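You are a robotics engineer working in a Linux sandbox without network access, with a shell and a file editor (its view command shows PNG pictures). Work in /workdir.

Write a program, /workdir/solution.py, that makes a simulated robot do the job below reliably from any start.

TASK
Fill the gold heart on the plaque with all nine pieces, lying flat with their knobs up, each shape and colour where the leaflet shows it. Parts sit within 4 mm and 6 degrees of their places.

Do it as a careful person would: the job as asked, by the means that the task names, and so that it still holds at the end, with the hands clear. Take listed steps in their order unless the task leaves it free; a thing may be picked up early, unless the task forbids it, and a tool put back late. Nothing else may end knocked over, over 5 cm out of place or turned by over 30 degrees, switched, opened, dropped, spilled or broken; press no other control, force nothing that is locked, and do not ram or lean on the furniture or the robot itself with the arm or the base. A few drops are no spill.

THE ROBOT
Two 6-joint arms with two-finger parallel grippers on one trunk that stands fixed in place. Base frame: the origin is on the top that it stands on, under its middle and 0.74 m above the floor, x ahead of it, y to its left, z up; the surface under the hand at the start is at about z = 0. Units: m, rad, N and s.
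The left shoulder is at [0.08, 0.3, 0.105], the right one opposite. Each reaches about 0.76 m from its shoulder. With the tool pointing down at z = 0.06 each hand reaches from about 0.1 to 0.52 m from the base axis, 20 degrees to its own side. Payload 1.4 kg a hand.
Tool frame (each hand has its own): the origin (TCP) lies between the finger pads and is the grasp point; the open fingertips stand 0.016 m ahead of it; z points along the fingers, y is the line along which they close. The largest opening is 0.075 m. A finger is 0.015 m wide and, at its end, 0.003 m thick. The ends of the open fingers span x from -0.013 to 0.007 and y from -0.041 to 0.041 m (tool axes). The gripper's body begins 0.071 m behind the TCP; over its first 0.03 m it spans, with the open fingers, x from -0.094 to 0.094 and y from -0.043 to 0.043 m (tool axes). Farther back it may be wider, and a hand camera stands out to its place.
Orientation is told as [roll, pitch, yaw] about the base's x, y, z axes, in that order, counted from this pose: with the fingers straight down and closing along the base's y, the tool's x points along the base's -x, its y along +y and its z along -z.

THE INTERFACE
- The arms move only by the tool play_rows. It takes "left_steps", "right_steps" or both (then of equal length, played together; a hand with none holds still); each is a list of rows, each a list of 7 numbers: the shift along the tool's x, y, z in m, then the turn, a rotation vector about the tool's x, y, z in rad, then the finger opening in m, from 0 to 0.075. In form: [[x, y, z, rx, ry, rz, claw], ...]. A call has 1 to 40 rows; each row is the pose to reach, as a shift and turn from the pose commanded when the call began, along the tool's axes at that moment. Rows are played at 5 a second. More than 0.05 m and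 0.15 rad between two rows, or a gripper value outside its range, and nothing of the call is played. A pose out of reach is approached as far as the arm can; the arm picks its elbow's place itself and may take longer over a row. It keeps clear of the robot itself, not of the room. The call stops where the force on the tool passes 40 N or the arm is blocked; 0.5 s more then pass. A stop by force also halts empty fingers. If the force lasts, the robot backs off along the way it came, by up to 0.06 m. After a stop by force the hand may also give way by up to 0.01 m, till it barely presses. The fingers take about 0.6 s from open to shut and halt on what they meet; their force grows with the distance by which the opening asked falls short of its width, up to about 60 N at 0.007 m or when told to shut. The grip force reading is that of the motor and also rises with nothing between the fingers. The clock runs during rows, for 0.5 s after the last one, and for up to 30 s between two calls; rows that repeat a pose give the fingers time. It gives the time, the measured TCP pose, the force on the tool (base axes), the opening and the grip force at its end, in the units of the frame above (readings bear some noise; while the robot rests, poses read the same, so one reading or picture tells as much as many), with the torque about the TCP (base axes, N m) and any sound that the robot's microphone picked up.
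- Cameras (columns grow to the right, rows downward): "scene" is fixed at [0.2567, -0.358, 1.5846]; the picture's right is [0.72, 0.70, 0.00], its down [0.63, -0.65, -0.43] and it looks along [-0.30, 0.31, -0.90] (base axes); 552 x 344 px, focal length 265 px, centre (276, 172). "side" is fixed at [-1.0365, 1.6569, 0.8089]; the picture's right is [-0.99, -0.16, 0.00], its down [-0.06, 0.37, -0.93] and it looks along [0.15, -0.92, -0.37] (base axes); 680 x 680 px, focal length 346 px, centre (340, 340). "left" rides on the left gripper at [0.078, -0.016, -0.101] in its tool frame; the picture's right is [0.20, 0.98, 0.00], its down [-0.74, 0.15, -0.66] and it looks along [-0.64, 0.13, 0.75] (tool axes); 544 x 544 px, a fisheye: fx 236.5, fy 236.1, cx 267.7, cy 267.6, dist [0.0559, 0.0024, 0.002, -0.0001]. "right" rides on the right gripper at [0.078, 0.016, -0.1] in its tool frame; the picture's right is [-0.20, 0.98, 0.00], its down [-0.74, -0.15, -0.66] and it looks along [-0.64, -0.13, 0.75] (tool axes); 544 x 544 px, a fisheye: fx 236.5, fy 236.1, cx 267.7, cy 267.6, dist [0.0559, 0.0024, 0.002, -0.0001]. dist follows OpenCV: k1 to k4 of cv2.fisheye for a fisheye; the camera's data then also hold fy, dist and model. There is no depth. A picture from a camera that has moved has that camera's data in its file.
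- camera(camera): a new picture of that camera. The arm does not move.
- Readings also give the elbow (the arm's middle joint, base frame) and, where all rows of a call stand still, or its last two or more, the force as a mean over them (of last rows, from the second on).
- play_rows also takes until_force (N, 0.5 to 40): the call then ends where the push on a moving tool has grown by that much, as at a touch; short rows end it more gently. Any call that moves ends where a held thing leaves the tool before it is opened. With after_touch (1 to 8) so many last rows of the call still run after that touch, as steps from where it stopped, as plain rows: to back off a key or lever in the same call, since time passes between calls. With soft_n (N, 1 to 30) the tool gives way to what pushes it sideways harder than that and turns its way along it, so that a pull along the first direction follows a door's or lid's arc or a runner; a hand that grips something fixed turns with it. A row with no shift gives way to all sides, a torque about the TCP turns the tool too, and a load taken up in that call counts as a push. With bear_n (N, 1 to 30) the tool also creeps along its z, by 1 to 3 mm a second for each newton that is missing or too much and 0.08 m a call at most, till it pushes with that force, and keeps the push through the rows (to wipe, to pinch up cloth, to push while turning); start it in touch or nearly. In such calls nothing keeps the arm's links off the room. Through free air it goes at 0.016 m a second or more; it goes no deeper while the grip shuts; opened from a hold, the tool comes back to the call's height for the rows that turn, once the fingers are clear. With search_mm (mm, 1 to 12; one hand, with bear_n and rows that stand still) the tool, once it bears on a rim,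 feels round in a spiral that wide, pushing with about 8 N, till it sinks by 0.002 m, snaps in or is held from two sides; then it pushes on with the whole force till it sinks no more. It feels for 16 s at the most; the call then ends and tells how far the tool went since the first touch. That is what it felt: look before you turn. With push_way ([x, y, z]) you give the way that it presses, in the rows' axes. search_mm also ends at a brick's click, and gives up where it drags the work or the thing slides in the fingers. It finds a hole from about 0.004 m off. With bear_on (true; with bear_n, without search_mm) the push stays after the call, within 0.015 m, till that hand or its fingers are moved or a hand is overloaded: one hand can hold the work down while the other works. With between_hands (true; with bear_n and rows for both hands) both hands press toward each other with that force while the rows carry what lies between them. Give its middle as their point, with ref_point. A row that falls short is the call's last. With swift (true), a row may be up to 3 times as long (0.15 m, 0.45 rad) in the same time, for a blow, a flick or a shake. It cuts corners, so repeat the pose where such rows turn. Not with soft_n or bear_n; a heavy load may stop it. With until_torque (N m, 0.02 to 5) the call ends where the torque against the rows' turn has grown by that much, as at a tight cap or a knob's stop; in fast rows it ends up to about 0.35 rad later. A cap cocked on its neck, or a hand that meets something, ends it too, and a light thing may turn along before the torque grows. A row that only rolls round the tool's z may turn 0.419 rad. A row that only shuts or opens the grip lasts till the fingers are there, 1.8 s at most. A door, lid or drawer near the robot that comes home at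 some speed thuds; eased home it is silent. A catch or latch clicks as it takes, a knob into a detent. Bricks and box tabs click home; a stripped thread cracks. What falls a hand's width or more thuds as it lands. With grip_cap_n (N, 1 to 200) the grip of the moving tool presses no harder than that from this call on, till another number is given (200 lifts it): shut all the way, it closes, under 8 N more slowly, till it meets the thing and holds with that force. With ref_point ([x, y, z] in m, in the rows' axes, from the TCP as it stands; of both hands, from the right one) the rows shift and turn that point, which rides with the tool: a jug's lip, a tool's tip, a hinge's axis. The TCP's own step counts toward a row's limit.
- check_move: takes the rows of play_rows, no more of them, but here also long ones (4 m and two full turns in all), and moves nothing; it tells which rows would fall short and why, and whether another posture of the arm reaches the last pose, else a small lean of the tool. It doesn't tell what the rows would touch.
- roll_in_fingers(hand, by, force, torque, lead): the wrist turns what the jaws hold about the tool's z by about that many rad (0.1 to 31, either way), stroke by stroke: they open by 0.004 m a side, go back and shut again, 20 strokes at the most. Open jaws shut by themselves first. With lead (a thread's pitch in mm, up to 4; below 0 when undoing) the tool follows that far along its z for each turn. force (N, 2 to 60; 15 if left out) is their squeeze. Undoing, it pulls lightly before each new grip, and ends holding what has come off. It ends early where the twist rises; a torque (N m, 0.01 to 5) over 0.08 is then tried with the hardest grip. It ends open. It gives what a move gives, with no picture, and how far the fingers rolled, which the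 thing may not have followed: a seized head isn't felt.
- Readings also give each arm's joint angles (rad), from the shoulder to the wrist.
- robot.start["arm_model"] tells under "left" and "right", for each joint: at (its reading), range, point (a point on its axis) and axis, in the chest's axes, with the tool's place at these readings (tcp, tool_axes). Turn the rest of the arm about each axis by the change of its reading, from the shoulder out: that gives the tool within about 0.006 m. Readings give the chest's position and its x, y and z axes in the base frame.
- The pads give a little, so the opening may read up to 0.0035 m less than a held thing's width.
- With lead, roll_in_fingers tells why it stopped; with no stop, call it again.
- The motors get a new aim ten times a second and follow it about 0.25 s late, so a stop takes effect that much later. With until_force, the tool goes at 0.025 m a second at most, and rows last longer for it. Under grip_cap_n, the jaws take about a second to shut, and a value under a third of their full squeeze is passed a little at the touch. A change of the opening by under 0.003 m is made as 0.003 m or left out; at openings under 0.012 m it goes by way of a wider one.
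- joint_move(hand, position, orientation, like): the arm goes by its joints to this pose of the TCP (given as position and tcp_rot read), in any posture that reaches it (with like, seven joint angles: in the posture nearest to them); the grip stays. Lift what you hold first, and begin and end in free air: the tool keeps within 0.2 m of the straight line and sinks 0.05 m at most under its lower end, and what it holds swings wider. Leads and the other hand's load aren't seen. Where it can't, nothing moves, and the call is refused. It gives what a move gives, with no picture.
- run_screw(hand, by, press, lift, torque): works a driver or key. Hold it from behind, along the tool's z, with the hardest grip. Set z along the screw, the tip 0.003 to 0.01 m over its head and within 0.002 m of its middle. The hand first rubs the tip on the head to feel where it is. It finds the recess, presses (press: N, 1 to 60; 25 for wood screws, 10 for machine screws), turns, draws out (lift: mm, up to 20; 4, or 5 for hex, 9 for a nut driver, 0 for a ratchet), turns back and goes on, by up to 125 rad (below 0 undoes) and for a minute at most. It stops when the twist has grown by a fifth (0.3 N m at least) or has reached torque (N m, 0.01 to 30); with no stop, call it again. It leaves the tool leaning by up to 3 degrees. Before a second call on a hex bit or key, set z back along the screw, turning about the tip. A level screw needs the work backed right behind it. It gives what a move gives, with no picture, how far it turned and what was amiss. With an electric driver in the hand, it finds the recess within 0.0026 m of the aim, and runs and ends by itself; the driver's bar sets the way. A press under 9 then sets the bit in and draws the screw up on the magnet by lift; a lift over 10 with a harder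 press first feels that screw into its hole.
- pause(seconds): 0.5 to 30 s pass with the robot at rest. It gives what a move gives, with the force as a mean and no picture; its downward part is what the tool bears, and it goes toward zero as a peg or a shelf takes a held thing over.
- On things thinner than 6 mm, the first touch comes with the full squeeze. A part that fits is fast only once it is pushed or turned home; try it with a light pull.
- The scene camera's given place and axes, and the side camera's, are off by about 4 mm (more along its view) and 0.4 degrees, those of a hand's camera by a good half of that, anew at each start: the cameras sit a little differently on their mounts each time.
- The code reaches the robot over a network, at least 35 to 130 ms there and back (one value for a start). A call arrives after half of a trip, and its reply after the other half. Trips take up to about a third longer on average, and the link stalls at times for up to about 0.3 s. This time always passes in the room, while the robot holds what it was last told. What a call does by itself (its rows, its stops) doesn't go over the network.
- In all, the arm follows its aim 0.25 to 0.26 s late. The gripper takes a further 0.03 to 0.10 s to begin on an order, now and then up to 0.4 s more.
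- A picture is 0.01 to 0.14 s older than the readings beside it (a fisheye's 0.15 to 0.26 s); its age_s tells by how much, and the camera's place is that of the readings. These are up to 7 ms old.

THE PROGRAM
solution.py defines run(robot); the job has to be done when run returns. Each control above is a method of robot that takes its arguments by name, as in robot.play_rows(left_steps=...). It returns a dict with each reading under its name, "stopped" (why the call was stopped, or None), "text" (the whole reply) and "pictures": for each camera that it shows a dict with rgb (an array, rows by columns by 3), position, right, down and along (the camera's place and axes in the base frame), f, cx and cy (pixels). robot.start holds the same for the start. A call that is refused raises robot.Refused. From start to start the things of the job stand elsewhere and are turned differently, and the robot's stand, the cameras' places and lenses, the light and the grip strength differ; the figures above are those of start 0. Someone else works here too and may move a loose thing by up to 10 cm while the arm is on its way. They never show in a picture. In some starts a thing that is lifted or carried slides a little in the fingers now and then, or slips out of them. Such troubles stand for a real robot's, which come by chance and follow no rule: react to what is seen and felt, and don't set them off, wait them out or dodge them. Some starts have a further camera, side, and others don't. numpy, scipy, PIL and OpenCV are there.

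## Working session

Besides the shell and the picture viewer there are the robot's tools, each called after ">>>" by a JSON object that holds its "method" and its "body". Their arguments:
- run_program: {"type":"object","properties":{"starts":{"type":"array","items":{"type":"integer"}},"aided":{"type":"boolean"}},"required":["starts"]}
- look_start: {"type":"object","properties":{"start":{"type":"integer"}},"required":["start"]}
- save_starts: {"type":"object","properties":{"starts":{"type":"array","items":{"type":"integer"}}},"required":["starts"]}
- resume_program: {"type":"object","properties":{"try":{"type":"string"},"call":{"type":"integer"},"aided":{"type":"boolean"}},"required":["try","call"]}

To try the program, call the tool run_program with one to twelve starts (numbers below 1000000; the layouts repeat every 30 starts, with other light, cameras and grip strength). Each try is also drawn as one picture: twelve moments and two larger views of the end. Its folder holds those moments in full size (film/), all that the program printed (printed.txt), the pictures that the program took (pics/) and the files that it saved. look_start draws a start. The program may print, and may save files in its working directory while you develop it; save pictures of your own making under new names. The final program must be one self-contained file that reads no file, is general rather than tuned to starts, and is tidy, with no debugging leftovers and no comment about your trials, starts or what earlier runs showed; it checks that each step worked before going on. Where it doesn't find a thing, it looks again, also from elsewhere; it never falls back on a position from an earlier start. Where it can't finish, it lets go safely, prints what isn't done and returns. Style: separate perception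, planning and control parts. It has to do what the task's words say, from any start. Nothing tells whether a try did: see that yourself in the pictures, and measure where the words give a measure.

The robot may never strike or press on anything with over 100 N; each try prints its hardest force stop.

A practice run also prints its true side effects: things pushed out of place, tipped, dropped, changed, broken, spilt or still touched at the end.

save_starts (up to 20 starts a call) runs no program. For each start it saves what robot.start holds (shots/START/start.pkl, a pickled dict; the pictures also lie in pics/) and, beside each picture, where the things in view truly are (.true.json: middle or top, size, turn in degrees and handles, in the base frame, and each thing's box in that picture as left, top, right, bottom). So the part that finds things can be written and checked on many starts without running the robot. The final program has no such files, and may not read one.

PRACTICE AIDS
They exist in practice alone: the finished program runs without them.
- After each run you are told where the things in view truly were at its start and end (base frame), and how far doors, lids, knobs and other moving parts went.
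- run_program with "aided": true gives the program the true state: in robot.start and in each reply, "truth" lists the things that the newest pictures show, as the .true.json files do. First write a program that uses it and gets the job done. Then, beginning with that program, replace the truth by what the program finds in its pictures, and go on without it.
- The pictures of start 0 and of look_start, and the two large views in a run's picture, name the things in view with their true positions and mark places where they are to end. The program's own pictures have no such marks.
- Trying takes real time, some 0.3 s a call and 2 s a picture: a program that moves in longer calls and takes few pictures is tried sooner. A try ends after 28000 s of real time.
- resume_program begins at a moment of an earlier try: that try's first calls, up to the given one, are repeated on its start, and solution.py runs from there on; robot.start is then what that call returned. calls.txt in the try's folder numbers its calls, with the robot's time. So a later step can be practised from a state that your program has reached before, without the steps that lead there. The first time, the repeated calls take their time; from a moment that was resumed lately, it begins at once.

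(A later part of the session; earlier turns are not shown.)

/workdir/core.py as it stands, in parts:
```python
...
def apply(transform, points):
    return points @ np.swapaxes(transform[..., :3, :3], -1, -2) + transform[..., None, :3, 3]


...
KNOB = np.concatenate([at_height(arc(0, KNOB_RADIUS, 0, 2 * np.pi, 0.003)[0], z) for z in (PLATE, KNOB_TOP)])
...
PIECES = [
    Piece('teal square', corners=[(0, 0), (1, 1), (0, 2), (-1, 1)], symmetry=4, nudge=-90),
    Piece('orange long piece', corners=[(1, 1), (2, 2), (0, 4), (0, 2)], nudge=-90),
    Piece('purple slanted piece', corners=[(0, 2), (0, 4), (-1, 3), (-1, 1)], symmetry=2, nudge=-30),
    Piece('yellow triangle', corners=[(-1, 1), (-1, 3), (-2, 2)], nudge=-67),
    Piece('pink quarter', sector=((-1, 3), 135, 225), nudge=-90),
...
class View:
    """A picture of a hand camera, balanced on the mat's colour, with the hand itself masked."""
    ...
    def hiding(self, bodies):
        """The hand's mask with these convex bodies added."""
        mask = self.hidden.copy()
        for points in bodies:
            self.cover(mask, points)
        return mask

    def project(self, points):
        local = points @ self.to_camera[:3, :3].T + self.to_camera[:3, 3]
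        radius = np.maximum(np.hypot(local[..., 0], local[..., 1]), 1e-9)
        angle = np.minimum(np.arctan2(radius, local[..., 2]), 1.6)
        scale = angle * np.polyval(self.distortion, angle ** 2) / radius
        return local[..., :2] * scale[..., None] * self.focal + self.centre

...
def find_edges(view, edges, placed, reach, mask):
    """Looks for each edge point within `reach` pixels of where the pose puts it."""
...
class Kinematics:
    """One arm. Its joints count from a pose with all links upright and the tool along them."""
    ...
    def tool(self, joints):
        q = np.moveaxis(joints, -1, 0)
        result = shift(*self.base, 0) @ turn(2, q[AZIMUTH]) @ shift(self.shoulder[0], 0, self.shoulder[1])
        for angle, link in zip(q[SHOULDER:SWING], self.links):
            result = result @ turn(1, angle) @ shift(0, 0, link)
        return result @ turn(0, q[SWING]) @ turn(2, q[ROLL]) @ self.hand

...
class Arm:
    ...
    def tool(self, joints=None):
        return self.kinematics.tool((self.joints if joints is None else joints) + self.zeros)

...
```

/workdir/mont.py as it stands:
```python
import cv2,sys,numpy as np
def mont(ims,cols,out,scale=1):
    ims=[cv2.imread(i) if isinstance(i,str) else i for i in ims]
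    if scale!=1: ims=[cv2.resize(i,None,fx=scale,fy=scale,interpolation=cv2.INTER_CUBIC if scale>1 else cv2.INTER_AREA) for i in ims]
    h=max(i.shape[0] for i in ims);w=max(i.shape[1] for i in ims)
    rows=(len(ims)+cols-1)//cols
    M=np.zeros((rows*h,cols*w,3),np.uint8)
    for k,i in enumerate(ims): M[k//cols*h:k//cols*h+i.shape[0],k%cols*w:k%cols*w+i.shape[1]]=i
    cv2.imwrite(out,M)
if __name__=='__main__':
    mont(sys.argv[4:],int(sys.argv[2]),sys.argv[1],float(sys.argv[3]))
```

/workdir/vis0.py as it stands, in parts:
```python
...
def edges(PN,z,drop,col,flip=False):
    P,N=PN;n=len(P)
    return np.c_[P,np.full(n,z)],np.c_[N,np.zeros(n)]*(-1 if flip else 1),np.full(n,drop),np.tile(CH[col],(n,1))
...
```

```bash
cd /workdir && grep -v "crossing\|look" runs/011_start28/printed.txt | cut -c1-330
```

```text
[25 p12 46s] teal square left spot None cost 0.09
[30 p14 89s] grasp miss [-0.2  1.8 -1.5]
[33 p15 93s]       held change [-0.1  2.1 -0.2  4.4 11.2 11.4]
[35 p16 98s]       held change [ 0.4 -0.  -0.5 -3.7 -4.5 -3.3]
[35 p16 98s] entry [0.  1.2 0.  0.  0.  0. ] play 1.65
[37 p17 101s]       held change [-0.1 -0.   0.2 -5.  -3.  -1.9]
[39 p18 104s]       held change [ 0.1 -0.  -0.1  0.2 -0.   0.6]
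[41 p19 106s]       held change [ -0.9  -0.9   2.  -26.5  -1.9  -6.3]
[41 p19 106s] down [ -3.3   0.8   4.1 -34.   18.5  -5.9]
[43 p20 108s]       held change [ 0.7  0.7 -1.6 18.8 -0.8  3. ]
[45 p21 110s]       held change [ 0.1  0.1 -0.3  3.9  2.5  3.3]
[47 p22 113s]       held change [ -1.1  -1.1   2.6 -35.1  13.   -8.7]
[47 p22 113s] down [ -2.6  -2.1   4.7 -42.7  33.   -7. ]
[49 p23 115s]       held change [  1.2   1.2  -2.5  34.3 -17.5   8. ]
[51 p24 118s]       held change [ 0.   0.  -0.1  1.1  2.4  1.3]
[53 p25 120s]       held change [ -0.7  -0.8   1.6 -20.5  -0.   -6.4]
[53 p25 120s] down [ -1.   -1.1   3.7 -32.4  19.7  -3.8]
[55 p26 122s]       held change [ 0.7  0.8 -1.5 17.3 -4.1  5.5]
[58 p27 127s]       held change [ 0.1  0.  -0.2  1.7 -0.3  0.4]
[60 p28 130s]       held change [ -0.4  -0.3   0.9 -14.1   4.7  -3. ]
[60 p28 130s] down [ -2.3  -0.    2.9 -21.9  23.4  -0.2]
[61 p28 134s] nudged [-0.6  0.9  3.7  7.9  9.6 -0. ]
[65 p29 139s] seated {'teal square': array([-0.5,  1.2, 12.6])}
[65 p29 139s] orange long piece right spot None cost 0.05
[70 p31 150s] grasp miss [ 0.1 -0.4 -0.5]
[73 p32 154s]       held change [-0.   0.6 -0.2 -8.1 -6.6 -1.3]
[75 p33 159s]       held change [  0.2  -0.1   0.2   7.8 -13.3  -4.9]
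[75 p33 159s] entry [-0.4  0.   0.   0.   0.   0. ] play 1.08
[77 p34 162s]       held change [-0.  -0.   0.1 -1.1  4.7  2.2]
[80 p35 166s]       held change [ 0.  -0.  -0.  -1.1 -0.3  0.1]
[82 p36 169s]       held change [-0.1  0.1 -0.1  1.7  4.7  0.5]
[82 p36 169s] down [ 0.4 -0.5  2.2 -3.8 -9.4 -2.3]
[83 p36 172s] nudged [-0.4  0.1  3.7  1.9 -1.  -4.4]
[87 p37 177s] seated {'teal square': array([-2. ,  0.4,  5.2]), 'orange long piece': array([-0.7, -0.3, -5.4])}
[87 p37 177s] purple slanted piece left spot None cost 0.0
[92 p39 188s] grasp miss [-0.2 -0.1 -2.4]
[95 p40 192s]       held change [-0.2 -0.3  0.5 -0.5 -4.5  0.2]
[97 p41 197s]       held change [-0.2 -0.3  0.3  2.8  7.7  1.8]
[97 p41 197s] entry [-1.8  1.8  0.   0.   0.   0. ] play 1.17
[99 p42 200s]       held change [ 0.  -0.   0.1  0.2 -7.4  0.1]
[101 p43 202s]       held change [ -0.3  -0.4   0.6 -16.6  15.7  -6.1]
[103 p44 204s]       held change [ 0.1  0.2 -0.3  7.7 -9.9  3.2]
[105 p45 207s]       held change [ 0.  -0.2  0.7 -8.3 -6.9 -4.1]
[105 p45 207s] down [-1.6 -0.7  2.9 -9.  -9.1 -0.1]
[106 p45 210s] nudged [ 0.9 -1.2  4.7  4.5 -2.5  0.2]
[110 p46 215s] seated {'orange long piece': array([ 0.7, -1.1, -0.9]), 'purple slanted piece': array([ 1.1,  2.9, 18.9])}
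[110 p46 215s] yellow triangle left spot None cost 0.66
[112 p47 218s] SETBACK the yellow triangle is not where it was
[115 p48 229s] yellow triangle right spot None cost 0.65
[117 p49 232s] SETBACK the yellow triangle is not where it was
[119 p50 236s] yellow triangle left spot None cost 0.68
[122 p51 246s] SETBACK the yellow triangle is not where it was
[125 p52 256s] yellow triangle right spot None cost 0.68
[127 p53 259s] SETBACK the yellow triangle is not where it was
[129 p54 263s] yellow triangle left spot None cost 0.68
[132 p55 273s] SETBACK the yellow triangle is not where it was
[132 p55 273s] pink quarter left spot None cost 0.22
[136 p57 285s] grasp miss [2.3 3.  1.8]
[139 p58 289s]       held change [-1.2  3.3 -0.8 20.9  8.4  5.5]
[141 p59 295s]       held change [ -3.1  -0.9   4.6 -82.8  26.3 -43.3]
[141 p59 295s] entry [0.4 0.  0.  0.  0.  0. ] play 1.08
[143 p60 298s]       held change [ 1.6  0.5 -2.4 27.5  4.2  4.8]
[147 p61 304s]       held change [  0.7   0.4  -0.7  21.4 -13.5  13.9]
[154 p62 317s]       held change [ -1.8  -0.5   2.1 -25.8  34.7  -6.6]
[158 p63 324s]       held change [  1.3   0.2  -1.2   5.6 -23.3  -6.5]
[160 p64 326s]       held change [  1.1   0.6  -1.2  32.3 -32.9  22.8]
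[162 p65 328s]       held change [ -0.5  -0.3   0.5 -17.2  18.   -9.1]
[164 p66 331s]       held change [  1.3   0.6  -1.7  45.2 -25.4  27.9]
[164 p66 331s] down [ 0.1  0.4  1.5 19.4  2.4 16.7]
[165 p66 333s] nudged [ 0.1 -0.   2.1  3.3  0.  -2. ]
[169 p67 338s] seated {'purple slanted piece': array([ 1.8,  2.4, -4.5]), 'pink quarter': array([  1.9,  -1.1, -16. ])}
[169 p67 338s] red quarter right spot None cost 2.03
[174 p69 352s] grasp miss [-0.7  2.6 -1.3]
[177 p70 356s]       held change [-1.  -2.2  0.4 -7.7 -0.7  0.1]
[179 p71 359s]       held change [-0.4  0.3 -0.3  7.5 -0.3 -3.9]
[179 p71 359s] entry [-0.2  0.2  0.   0.   0.   0. ] play 0.45
[181 p72 363s]       held change [ 0.1 -0.1  0.2  2.6 -0.1  0.6]
[188 p73 375s]       held change [-0.  -0.   0.1  3.9 -1.3  3. ]
[194 p74 386s]       held change [ 0.1 -0.1 -0.  -6.6 -3.7  3.5]
[196 p75 389s]       held change [-0.3  0.2 -0.2 -2.  -2.  -0.2]
[196 p75 389s] down [  1.1  -0.    1.5 -18.6 -18.7  -4. ]
[200 p76 394s] seated {'teal square': array([-1.2, -0.1, -3. ]), 'orange long piece': array([-0.2,  0.2, -5.8]), 'pink quarter': array([-0.2, -0.8,  1.9])}
[200 p76 394s] blue quarter left spot None cost 0.13
[205 p78 407s] grasp miss [-0.4 -2.2 -1.7]
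[208 p79 411s]       held change [  1.8  -1.5   0.5 -23.1 -15.9   1.8]
[210 p80 414s]       held change [ 0.1  0.2 -0.5 10.5  3.3  1.6]
[210 p80 414s] entry [0.  0.2 0.  0.  0.  0. ] play 0.66
[212 p81 417s]       held change [-0.   0.1 -0.1  4.6 -4.5  1. ]
[214 p82 419s]       held change [-0.  -0.1  0.2 -5.5  0.7 -3. ]
[216 p83 422s] SETBACK the blue quarter is not in the fingers
[221 p84 435s] blue quarter right spot None cost 0.02
[225 p86 442s] grasp miss [ 2.9 -0.   1.2]
[227 p87 444s] grasp miss [1.5 0.2 1.7]
[230 p88 448s]       held change [-0.6  0.7 -1.3 14.2 -0.1 -8.2]
[232 p89 450s]       held change [ 0.  -0.1  0.  -6.1  3.1  0.4]
[232 p89 450s] entry [-1.  0.  0.  0.  0.  0.] play 1.5
[234 p90 453s]       held change [ 0.  -0.1  0.2 -1.6  2.2  0.3]
[237 p91 457s]       held change [  0.7  -1.1   2.2 -26.  -17.8  22.5]
[239 p92 460s]       held change [  0.4  -0.6   1.3 -11.  -10.7  13.3]
[241 p93 462s]       held change [  0.4  -0.7   1.3 -13.8 -10.8  14.9]
[243 p94 465s]       held change [ -1.1   2.2  -3.8  49.1  28.6 -43.6]
[243 p94 465s] down [ -0.6   1.5   2.6  32.4  14.8 -25.1]
[244 p94 468s] nudged [-1.8 -1.1 10.9  8.4 11.5  1.8]
[248 p95 473s] seated {'teal square': array([-1.9, -0.3,  0.4]), 'orange long piece': array([-1.6, -1. , -4.2])}
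[248 p95 473s] pink wedge left spot None cost 2.21
[253 p97 486s] grasp miss [ 7.4 -1.9  0.8]
[255 p98 489s] grasp miss [ 2.5  1.5 -0.2]
[258 p99 493s] SETBACK the pink wedge is not in the fingers
[262 p100 499s] pink wedge left spot None cost 2.2
[266 p102 505s] grasp miss [ 1.7 -2.  -4.2]
[268 p103 507s] grasp miss [-3.5 -1.1 -1.8]
[270 p104 510s] grasp miss [-1.4 -0.5 -2.1]
[273 p105 514s] SETBACK the pink wedge is not in the fingers
[277 p106 519s] pink wedge left spot None cost 2.23
[281 p108 526s] grasp miss [ 1.8 -1.2 -2.8]
[283 p109 528s] grasp miss [ 1.4 -1.5 -3.7]
[285 p110 531s] grasp miss [ 0.3 -1.3 -1.4]
[288 p111 535s]       held change [  -9.4   -4.2    7.7   -2.  -138.8  -30.1]
[290 p112 539s] SETBACK the pink wedge is not in the fingers
[294 p113 546s] pink wedge left spot None cost 0.15
[298 p115 554s] grasp miss [ 0.3 -0.9 -0.8]
[301 p116 557s]       held change [  0.5  -1.8   0.5 -60.3   2.8 -13.5]
[303 p117 559s]       held change [ 0.7  0.9 -1.5 23.6  9.9 14.2]
[303 p117 559s] entry [1.8 0.  0.  0.  0.  0. ] play 0.43
[305 p118 562s]       held change [-0.6 -0.   0.7 25.5 22.3 23. ]
[310 p119 570s]       held change [-0.1  0.  -0.   6.1  7.4  6.3]
[314 p120 577s]       held change [ -0.3  -0.4   0.3 -16.8  17.5   0.5]
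[316 p121 580s]       held change [ 0.3  0.1 -0.5  9.8  6.2  8. ]
[316 p121 580s] down [ -1.   -0.9   3.8 -16.9  35.3   7.4]
[318 p122 581s]       held change [ -0.1   0.3   0.3   9.1 -15.2  -1.9]
[322 p123 588s]       held change [  0.1  -0.2  -0.2 -32.3 -12.7 -20.6]
[328 p124 598s]       held change [-0.1  0.1  0.3 21.9  1.9 10.9]
[330 p125 601s]       held change [  0.1  -0.4  -0.2 -19.1   4.4  -6. ]
[330 p125 601s] down [-1.  -1.4  3.9 -6.3 13.8  4.7]
[332 p126 603s]       held change [-0.1  0.5  0.1 19.5 -6.6  5.7]
[339 p127 615s]       held change [ 0.  -0.  -0.  -6.2 -2.9 -3.1]
[341 p128 618s]       held change [  0.1  -0.3  -0.3 -16.9   9.7  -4.2]
[341 p128 618s] down [ -0.5  -1.2   3.8 -40.1  19.1  -5.8]
[343 p129 620s]       held change [-0.2  0.2  0.5 25.8  5.6 14.6]
[348 p130 628s]       held change [ 0.  -0.  -0.  -6.3 -2.4 -4. ]
[355 p131 641s]       held change [  0.2  -0.1  -0.1 -16.9 -16.5 -12.7]
[361 p132 652s]       held change [-0.1 -0.1  0.1 -0.6  1.4  1.3]
[363 p133 654s]       held change [  0.2  -0.2  -0.5 -15.8   6.4  -4. ]
[363 p133 654s] down [ -1.2  -1.5   3.4 -25.6  18.   -2.1]
[365 p133 661s] nudged [-0.9 -0.   5.1 -2.6 -0.1 -2. ]
[369 p134 666s] seated {'teal square': array([-0.7, -0.1, -2. ]), 'pink quarter': array([ 0.2, -0.4, -1.1]), 'red quarter': array([ 0.4,  1. , -5.4]), 'pink wedge': array([ 1.8,  0.4, -4.8])}
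[369 p134 666s] green wedge left spot None cost 0.19
[373 p136 674s] grasp miss [-0.1 -0.5 -2.8]
[375 p137 676s] grasp miss [-2.3  1.  -2.6]
[377 p138 679s] grasp miss [-1.4  0.5 -1.8]
[380 p139 683s]       held change [ 0.5  0.8 -0.1  5.3 -3.1  7.1]
[382 p140 686s] SETBACK the green wedge is not in the fingers
[387 p141 699s] green wedge left spot None cost 0.6
[390 p142 709s] SETBACK the green wedge is not where it was
[393 p143 719s] green wedge left spot None cost 0.59
[396 p144 728s] SETBACK the green wedge is not where it was
[399 p145 739s] green wedge left spot None cost 0.58
[402 p146 748s] SETBACK the green wedge is not where it was
[405 p147 758s] green wedge left spot None cost 0.6
[408 p148 768s] SETBACK the green wedge is not where it was
[409 p148 774s] zeros [array([-8.2,  0.3, -8.6, 17.5, -5.5,  6.1]), array([-8.8,  4.9, -1.7, 51.1, 33.1, 51.8])] real 469.54 cpu 73.14
```

View /workdir/runs/011_start28/film.png

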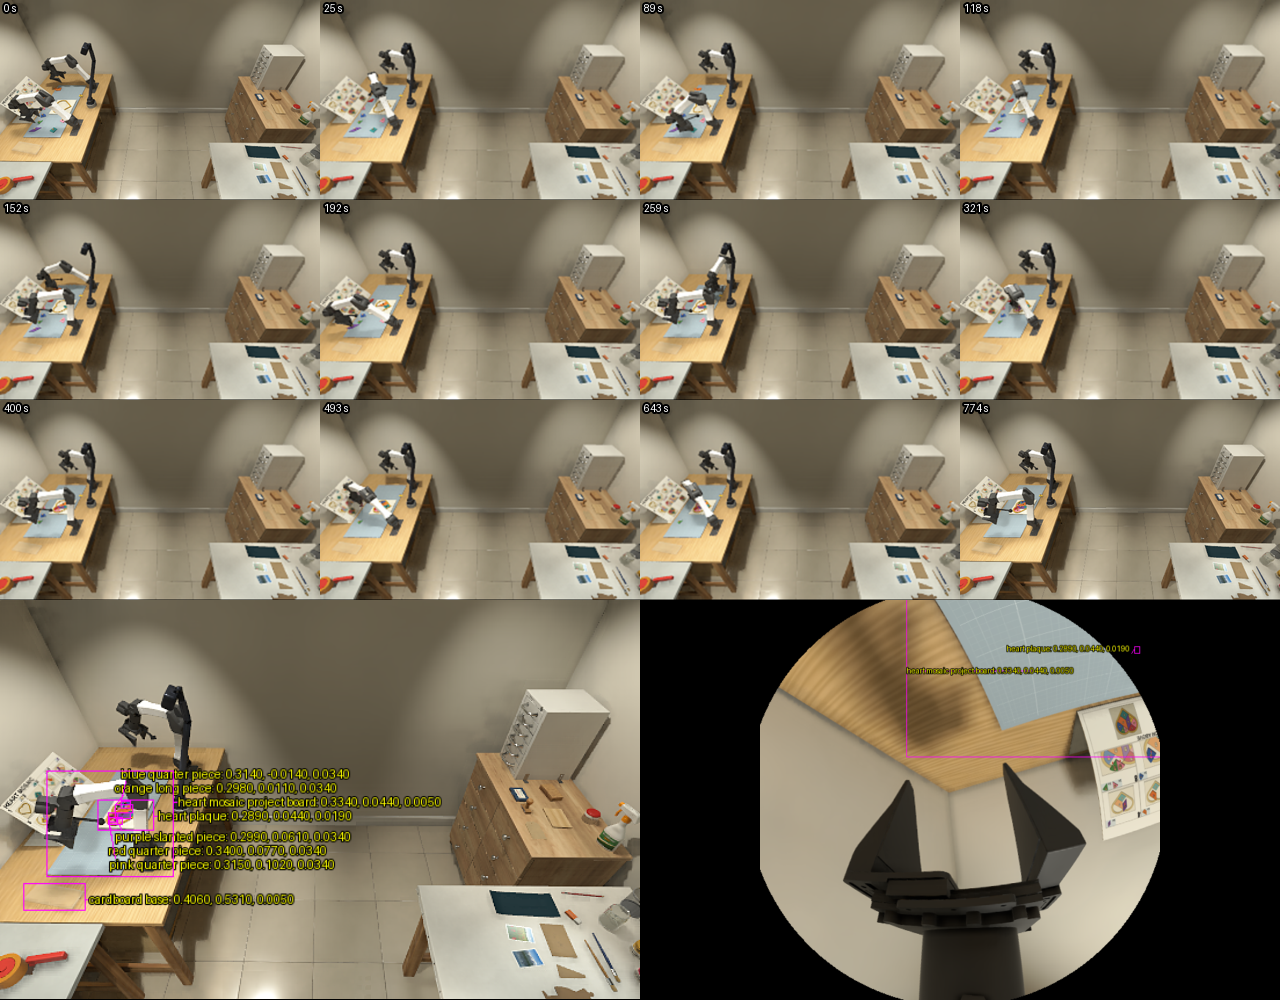

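```bash
cd /workdir && ls runs/011_start28/pics | head -8; cat > rv.py <<'E'
import pickle,glob,sys,importlib
from core import *
from mont import mont
np.set_printoptions(precision=1,suppress=True,linewidth=220)
BY={p.name:p for p in PIECES}
class Run:
    def __init__(s,name):
        s.dir=glob.glob(f'/workdir/runs/{name}*')[0];s.log=pickle.load(open(s.dir+'/log.pkl','rb'));s.shots=s.log['shots']
        fs=sorted(glob.glob(s.dir+'/pics/*.png'),key=lambda f:int(f.split('/')[-1].split('_')[0]));s.files=[f for f in fs if not f.split('/')[-1].startswith('000')][-len(s.shots):]
        s.kin={d:Kinematics(s.log['start'],d) for d in('left','right')}
        s.held={e[1]:(BY[e[2]],e[3]) for e in s.log['events'] if e[0]=='held'}
    def rgb(s,i): return cv2.imread(s.files[i])[...,::-1]
    def view(s,i,final=True):
        h=s.shots[i];c=[x for x in s.shots if x['side']==h['side']][-1] if final else h
        v=View({**h['picture'],'rgb':s.rgb(i)},c['grey'],s.kin[h['side']].tool(h['joints']+c['zeros']),c['mount'],h['opening']);v.raw=s.rgb(i);return v
def canvas(v,sc): return cv2.resize(np.ascontiguousarray(v.raw[...,::-1]),None,fx=sc,fy=sc,interpolation=cv2.INTER_CUBIC)
def dots(im,px,sc,col,r=14):
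    for p in px: cv2.circle(im,tuple(np.round(((p+0.5)*sc-0.5)*16).astype(int).tolist()),r,col,-1,cv2.LINE_AA,4)
def crop(im,c,sc,h):
    c=np.clip((np.array(c)*sc).astype(int),h,544*sc-h);return im[c[1]-h:c[1]+h,c[0]-h:c[0]+h].copy()
def label(im,t): cv2.putText(im,str(t),(4,18),0,0.6,(0,0,0),4);cv2.putText(im,str(t),(4,18),0,0.6,(255,255,255),1);return im
E
python3 - <<'E'
from rv import *
r=Run('011');print(len(r.files),len(r.shots))
ims=[]
for i in (14,17,18,57,58,65,82,89,93,98,121,139):
    v=r.view(i);im=canvas(v,4)
    if i in r.held:
        p,g=r.held[i];T=v.tool@g
        f,n,w,vis=find_edges(v,p.edges,T,2,v.hiding([apply(T,KNOB)]))
        dots(im,v.project(apply(T,p.edges.points)),4,(255,255,255),10);dots(im,f[w>0],4,(0,255,0));dots(im,v.project(apply(T,KNOB)),4,(255,0,0),10)
    ims.append(label(crop(im,(272,230),4,240),i))
mont(ims,4,'v/a.png')
E
```

```text
000_left.json
000_left.png
000_right.json
000_right.png
000_scene.json
000_scene.png
000_side.json
000_side.png
148 148
```

View /workdir/v/a.png

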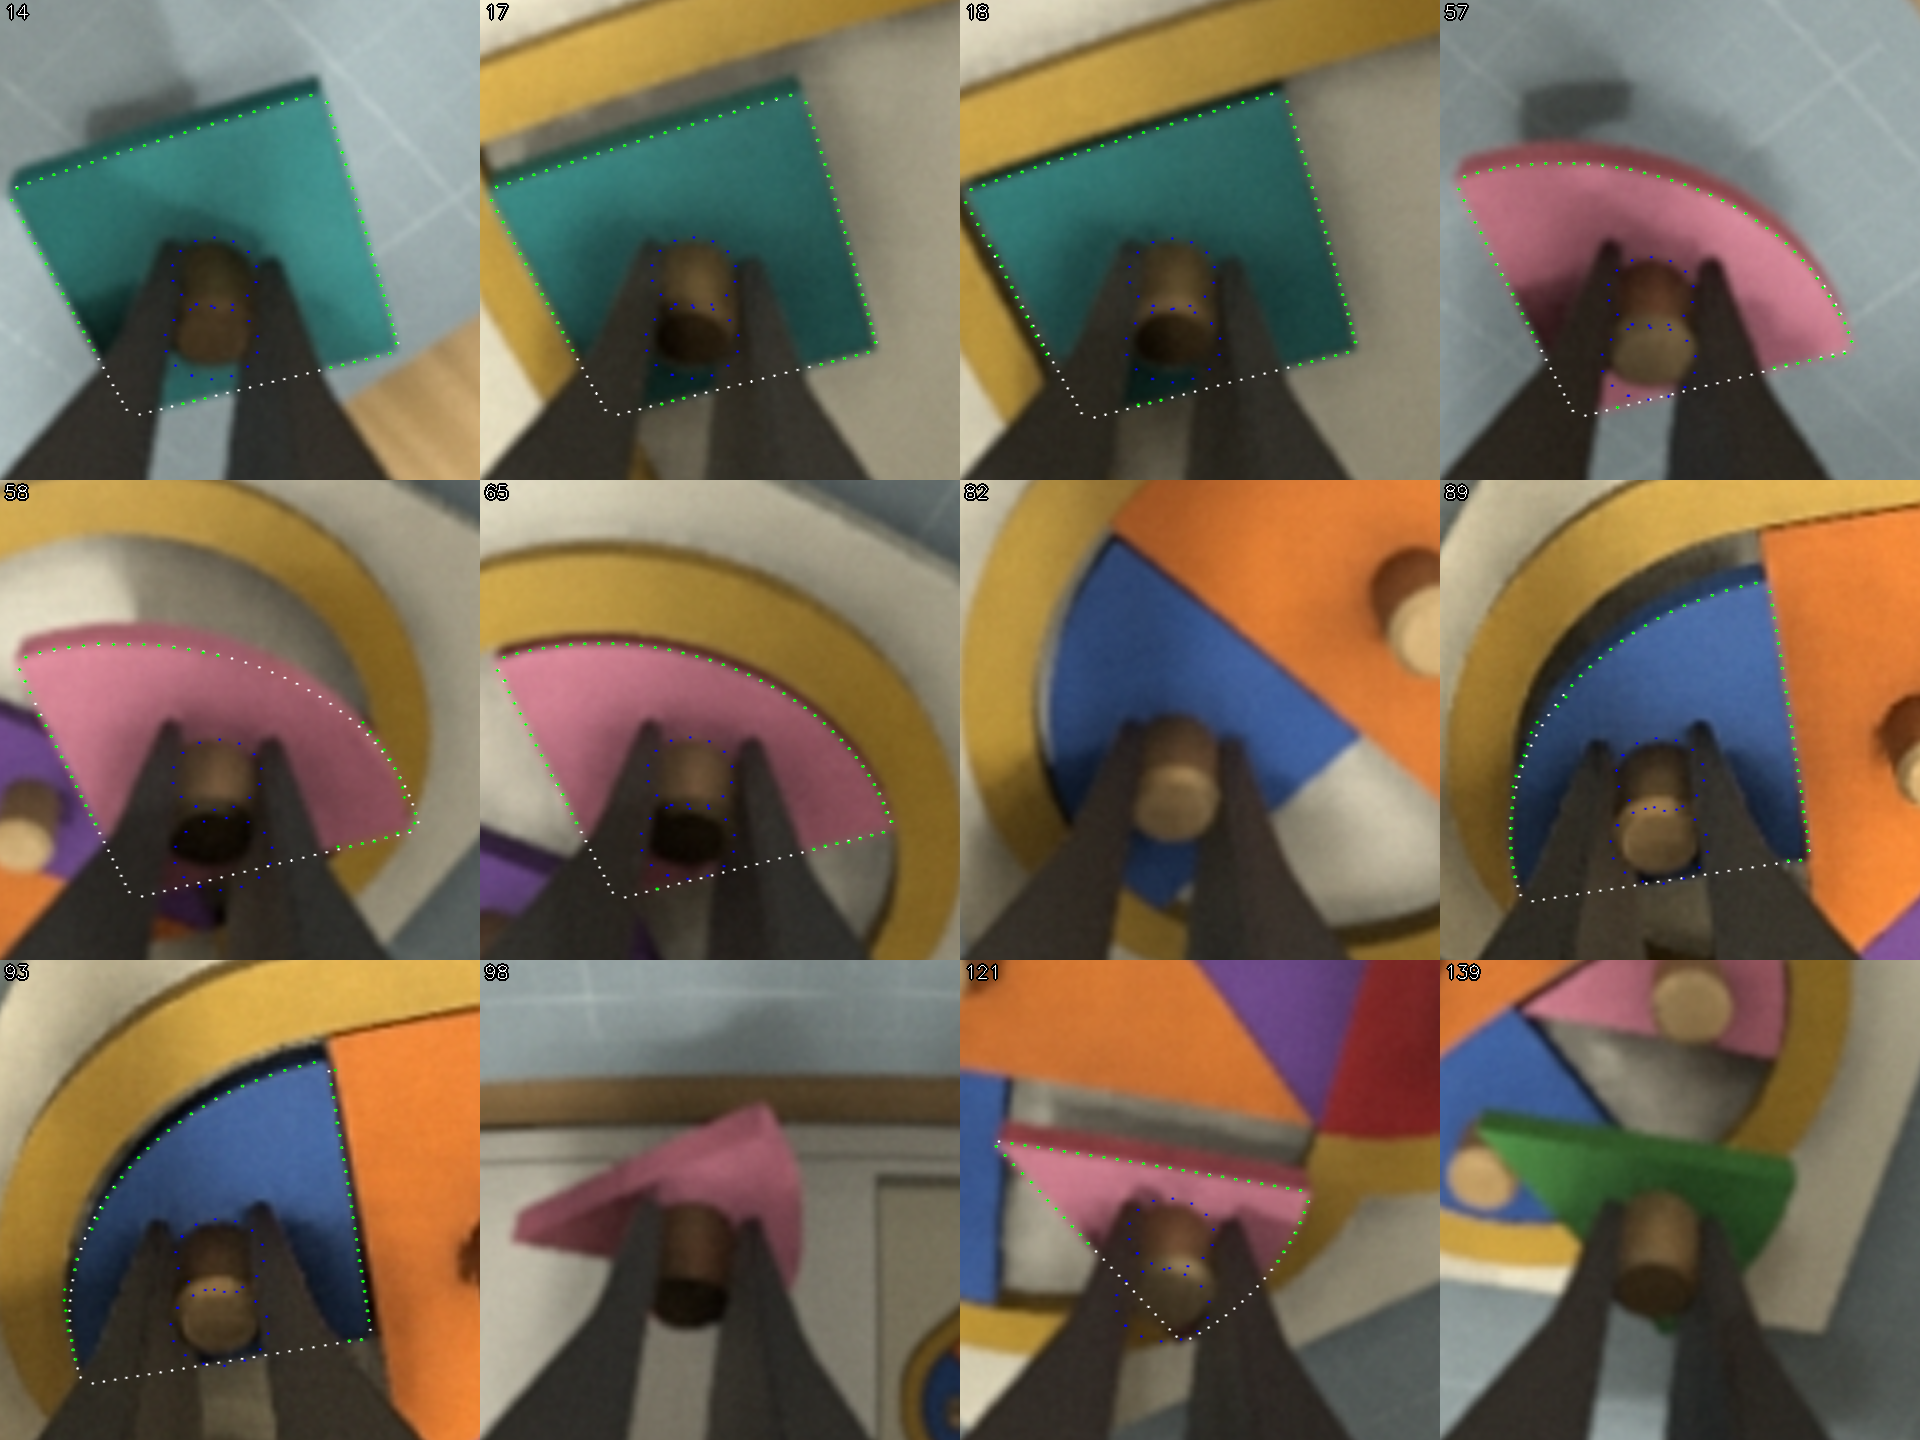

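```bash
cd /workdir; ls; wc -l src/*; cat build.sh; cat src/p1_geometry.py
```

```text
__pycache__
an.py
an2.pkl
an2.py
an3.py
an4.py
armdev.py
base.py
body.py
build.sh
cal1.pkl
cal1.py
cal1_14.pkl
cal1_24.pkl
cal1_28.pkl
cal2.py
cal3.py
chk.py
col.py
core.py
fing.pkl
fing.py
fing2.py
kin.py
layouts.pkl
mont.py
pics
plot.py
rect.py
runs
rv.py
shots
solution.py
src
start0
t_per.py
t_plan.py
v
vis0.py
   77 src/dev.py
  239 src/p1_geometry.py
  369 src/p2_perception.py
  287 src/p3_planning.py
  150 src/p4_control.py
  329 src/p5_task.py
 1451 total
#!/bin/bash
cd /workdir
cat src/p1_geometry.py src/p2_perception.py src/p3_planning.py src/p4_control.py src/p5_task.py > core.py
if [ "$1" = final ]; then cp core.py solution.py; else cat core.py src/dev.py $1 > solution.py; fi
python3 -m py_compile solution.py && wc -l solution.py
"""Fills the gold heart on the plaque with its nine pieces.

The hand cameras find the plaque and the pieces by colour and fit their outlines. A planner picks
an arm and a grasp on the knob, with a stop on the mat where one hand can't do the whole move. Each
piece is lined up over its place by sight, lowered, nudged into its corner and checked.
Poses are 4 x 4 matrices; units are m and rad.
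"""
from collections import namedtuple

import cv2
import numpy as np
from scipy.optimize import least_squares
from scipy.spatial.transform import Rotation

# ======================================================================================
# Geometry
# ======================================================================================

X, Y, Z = np.eye(3)
TOOL_DOWN = np.diag([-1.0, 1.0, -1.0, 1.0])


def norm(vectors):
    return np.linalg.norm(vectors, axis=-1)


def pose(rotation, position):
    result = np.eye(4)
    result[:3, :3], result[:3, 3] = rotation, position
    return result


def shift(x, y, z):
    """A translation, or an array of them."""
    offset = np.stack(np.broadcast_arrays(x, y, z), -1)
    result = np.tile(np.eye(4), offset.shape[:-1] + (1, 1))
    result[..., :3, 3] = offset
    return result


def turn(axis, angle):
    """A rotation about axis 0, 1 or 2, or an array of them."""
    result = np.tile(np.eye(4), np.shape(angle) + (1, 1))
    i, j = (axis + 1) % 3, (axis + 2) % 3
    result[..., i, i] = result[..., j, j] = np.cos(angle)
    result[..., j, i], result[..., i, j] = np.sin(angle), -np.sin(angle)
    return result


def planar(x, y, z, yaw):
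    return shift(x, y, z) @ turn(2, yaw)


def inv(transform):
    return np.linalg.inv(transform)


def apply(transform, points):
    return points @ np.swapaxes(transform[..., :3, :3], -1, -2) + transform[..., None, :3, 3]


def twist(vector):
    return pose(Rotation.from_rotvec(vector[3:]).as_matrix(), vector[:3])


def untwist(transform):
    return np.r_[transform[:3, 3], Rotation.from_matrix(transform[:3, :3]).as_rotvec()]


def yaw_of(transform):
    t = transform
    return np.arctan2(t[..., 1, 0] - t[..., 0, 1], t[..., 0, 0] + t[..., 1, 1])


def tilt_of(transform):
    return np.arccos(np.clip(transform[..., 2, 2], -1, 1))


def levelled(transform, z):
    return planar(transform[0, 3], transform[1, 3], z, yaw_of(transform))


def at_height(points, z):
    return np.c_[points, np.full(len(points), z)]


def line(start, end, step):
    """Points along a side of a counter-clockwise outline, with their outward normals."""
    start, span = np.asarray(start), np.subtract(end, start)
    t = np.linspace(0, 1, int(norm(span) / step) + 2)[:, None]
    return start + t * span, np.tile(np.array([span[1], -span[0]]) / norm(span), (len(t), 1))


def arc(centre, radius, start, end, step):
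    t = np.linspace(start, end, int(radius * (end - start) / step) + 2)
    normals = np.c_[np.cos(t), np.sin(t)]
    return centre + radius * normals, normals


def joined(parts):
    return tuple(np.concatenate(column) for column in zip(*parts))


def cornerless(sides):
    return joined([(points[1:-1], normals[1:-1]) for points, normals in sides])


# ======================================================================================
# Models of the things
# ======================================================================================

LOBE = 0.048                    # radius of the heart's lobes
UNIT = LOBE / np.sqrt(2)        # grid on which the leaflet's corners lie
HEART_TIP = np.array([0.0, -0.075])
RIM_INNER, RIM_OUTER = 0.0005, 0.0116
PLAQUE_HALF, PLAQUE_THICKNESS = 0.105, 0.013
PLATE = 0.007                   # thickness of a piece, and height of the rim
INSET = 0.0003                  # play round each piece
KNOB_RADIUS, KNOB_TOP = 0.0065, 0.024
MAT_TOP, MAT_HALF = 0.009, np.array([0.17, 0.38])
FLOOR = MAT_TOP + PLAQUE_THICKNESS
LEAFLET_GAP, LEAFLET_LEAN = 0.012, 0.5

# Log ratios (red / green, blue / green) of each colour, with the mat taken as grey.
COLOURS = {
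    'mat': (0.0, 0.0), 'white': (0.11, -0.12), 'gold': (0.29, -0.88), 'wood': (0.30, -0.46),
    'green': (-0.47, -0.65), 'red': (1.17, -0.02), 'pink': (0.54, 0.10), 'orange': (0.63, -0.83),
    'purple': (0.46, 0.58), 'teal': (-0.73, -0.03), 'blue': (-0.32, 0.45), 'yellow': (0.17, -1.12),
}

# Cross-sections of a finger in the tool frame: z, front x, back x, and y of its inner and outer face.
FINGER = np.array([
    (0.0158, 0.006, -0.0051, 0.0, 0.0027), (0.002, 0.006, -0.0177, 0.0, 0.0051),
    (-0.011, 0.006, -0.0294, 0.0009, 0.0075), (-0.030, 0.006, -0.047, 0.002, 0.0154),
    (-0.052, 0.006, -0.062, 0.0034, 0.0249), (-0.064, 0.006, -0.075, 0.0034, 0.026),
])
OPEN = 0.075

Edges = namedtuple('Edges', 'points normals drop colour')
KNOB = np.concatenate([at_height(arc(0, KNOB_RADIUS, 0, 2 * np.pi, 0.003)[0], z) for z in (PLATE, KNOB_TOP)])


def level_edges(outline, z, drop, colour):
    """The upper edges of walls that are `drop` high."""
    points, normals = outline
    return Edges(at_height(points, z), at_height(normals, 0), np.full(len(points), drop),
                 np.tile(COLOURS[colour], (len(points), 1)))


def heart_sides(offset, step):
    radius = LOBE + offset
    centre = HEART_TIP + (UNIT, 3 * UNIT)
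    tip = HEART_TIP - (0, offset * np.sqrt(2))
    flank = centre + radius * np.array([1, -1]) / np.sqrt(2)
    cusp = np.arccos(-UNIT / radius)
    return [line(tip, flank, step), arc(centre, radius, -np.pi / 4, cusp, step),
            arc(centre * (-1, 1), radius, np.pi - cusp, 1.25 * np.pi, step), line(flank * (-1, 1), tip, step)]


class Plaque:
    """Its frame lies on the floor of the heart, with y from the tip toward the lobes."""

    name, colour, symmetry = 'plaque', 'gold', 1

    def __init__(self):
        corners = PLAQUE_HALF * np.array([(-1, -1), (1, -1), (1, 1), (-1, 1)])
        square = cornerless([line(a, b, 0.006) for a, b in zip(corners, np.roll(corners, -1, 0))])
        inner, normals = cornerless(heart_sides(RIM_INNER, 0.003))
        self.edges = Edges(*joined([
            level_edges((inner, -normals), PLATE, PLATE, 'gold'),
            level_edges(cornerless(heart_sides(RIM_OUTER, 0.003)), PLATE, PLATE, 'gold'),
            level_edges(square, 0, PLAQUE_THICKNESS, 'white')]))
        self.inside, around = (cornerless(heart_sides(o, 0.004))[0] for o in (0.006, 0.02))
        self.outside = np.r_[around, cornerless(heart_sides(-0.012, 0.008))[0]]
        self.radius = norm(self.outside).max()
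        self.body = np.r_[at_height(square[0], 0), at_height(square[0], -PLAQUE_THICKNESS)]


class Piece:
    """Its frame lies under the knob on the bottom face, parallel to the plaque's when in place."""

    def __init__(self, name, corners=None, sector=None, symmetry=1, nudge=None):
        self.name, self.colour, self.symmetry = name, name.split()[0], symmetry
        self.nudge = None if nudge is None else np.array([np.cos(np.radians(nudge)), np.sin(np.radians(nudge))])
        sides = self._sides(corners, sector)
        ring = np.concatenate([points for points, _ in sides])
        following = np.roll(ring, -1, 0)
        cross = ring[:, 0] * following[:, 1] - ring[:, 1] * following[:, 0]
        centroid = (ring + following).T @ cross / (3 * cross.sum())
        self.area, self.slot = cross.sum() / 2, shift(*centroid, 0)
        points, normals = cornerless(sides)
        points = points - centroid - INSET * normals
        self.edges = level_edges((points, normals), PLATE, PLATE, self.colour)
        self.inside, self.outside = points - 0.003 * normals, points + 0.004 * normals
        self.normals, self.offsets = normals, (points * normals).sum(1)
        self.outline = np.r_[points, [self._inset_corner(a, b) - centroid for a, b in zip(sides[-1:] + sides, sides)]]
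        self.radius = norm(self.outline).max()
        self.body = np.r_[at_height(self.outline, 0), at_height(self.outline, PLATE)]

    @staticmethod
    def _sides(corners, sector, step=0.002):
        if corners:
            corners = HEART_TIP + UNIT * np.array(corners)
            return [line(a, b, step) for a, b in zip(corners, np.roll(corners, -1, 0))]
        centre = HEART_TIP + UNIT * np.array(sector[0])
        bow = arc(centre, LOBE, *np.radians(sector[1:]), step)
        return [line(centre, bow[0][0], step), bow, line(bow[0][-1], centre, step)]

    @staticmethod
    def _inset_corner(before, after):
        return after[0][0] - np.linalg.solve([before[1][-1], after[1][0]], [INSET, INSET])

    def distance(self, points):
        """How far points of the piece's plane lie outside its outline."""
        return (points[..., :2] @ self.normals.T - self.offsets).max(-1)


PLAQUE = Plaque()
# The leaflet's design in the leaflet's order; `nudge` is the bearing of the corner that a piece backs into.
PIECES = [
    Piece('teal square', corners=[(0, 0), (1, 1), (0, 2), (-1, 1)], symmetry=4, nudge=-90),
    Piece('orange long piece', corners=[(1, 1), (2, 2), (0, 4), (0, 2)], nudge=-90),
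    Piece('purple slanted piece', corners=[(0, 2), (0, 4), (-1, 3), (-1, 1)], symmetry=2, nudge=-30),
    Piece('yellow triangle', corners=[(-1, 1), (-1, 3), (-2, 2)], nudge=-67),
    Piece('pink quarter', sector=((-1, 3), 135, 225), nudge=-90),
    Piece('red quarter', sector=((-1, 3), 45, 135)),
    Piece('blue quarter', sector=((1, 3), -45, 45), nudge=-90),
    Piece('pink wedge', sector=((1, 3), 90, 135), nudge=190),
    Piece('green wedge', sector=((1, 3), 45, 90)),
]


def finger_corners(opening, side):
    """The four corners of each cross-section of the finger on the side +1 or -1, in the tool frame."""
    z, front, back = FINGER[:, :3].T
    inner, outer = side * (opening / 2 + FINGER[:, 3:].T)
    return np.stack([np.c_[x, y, z] for x, y in ((front, inner), (front, outer), (back, outer), (back, inner))], 1)
```

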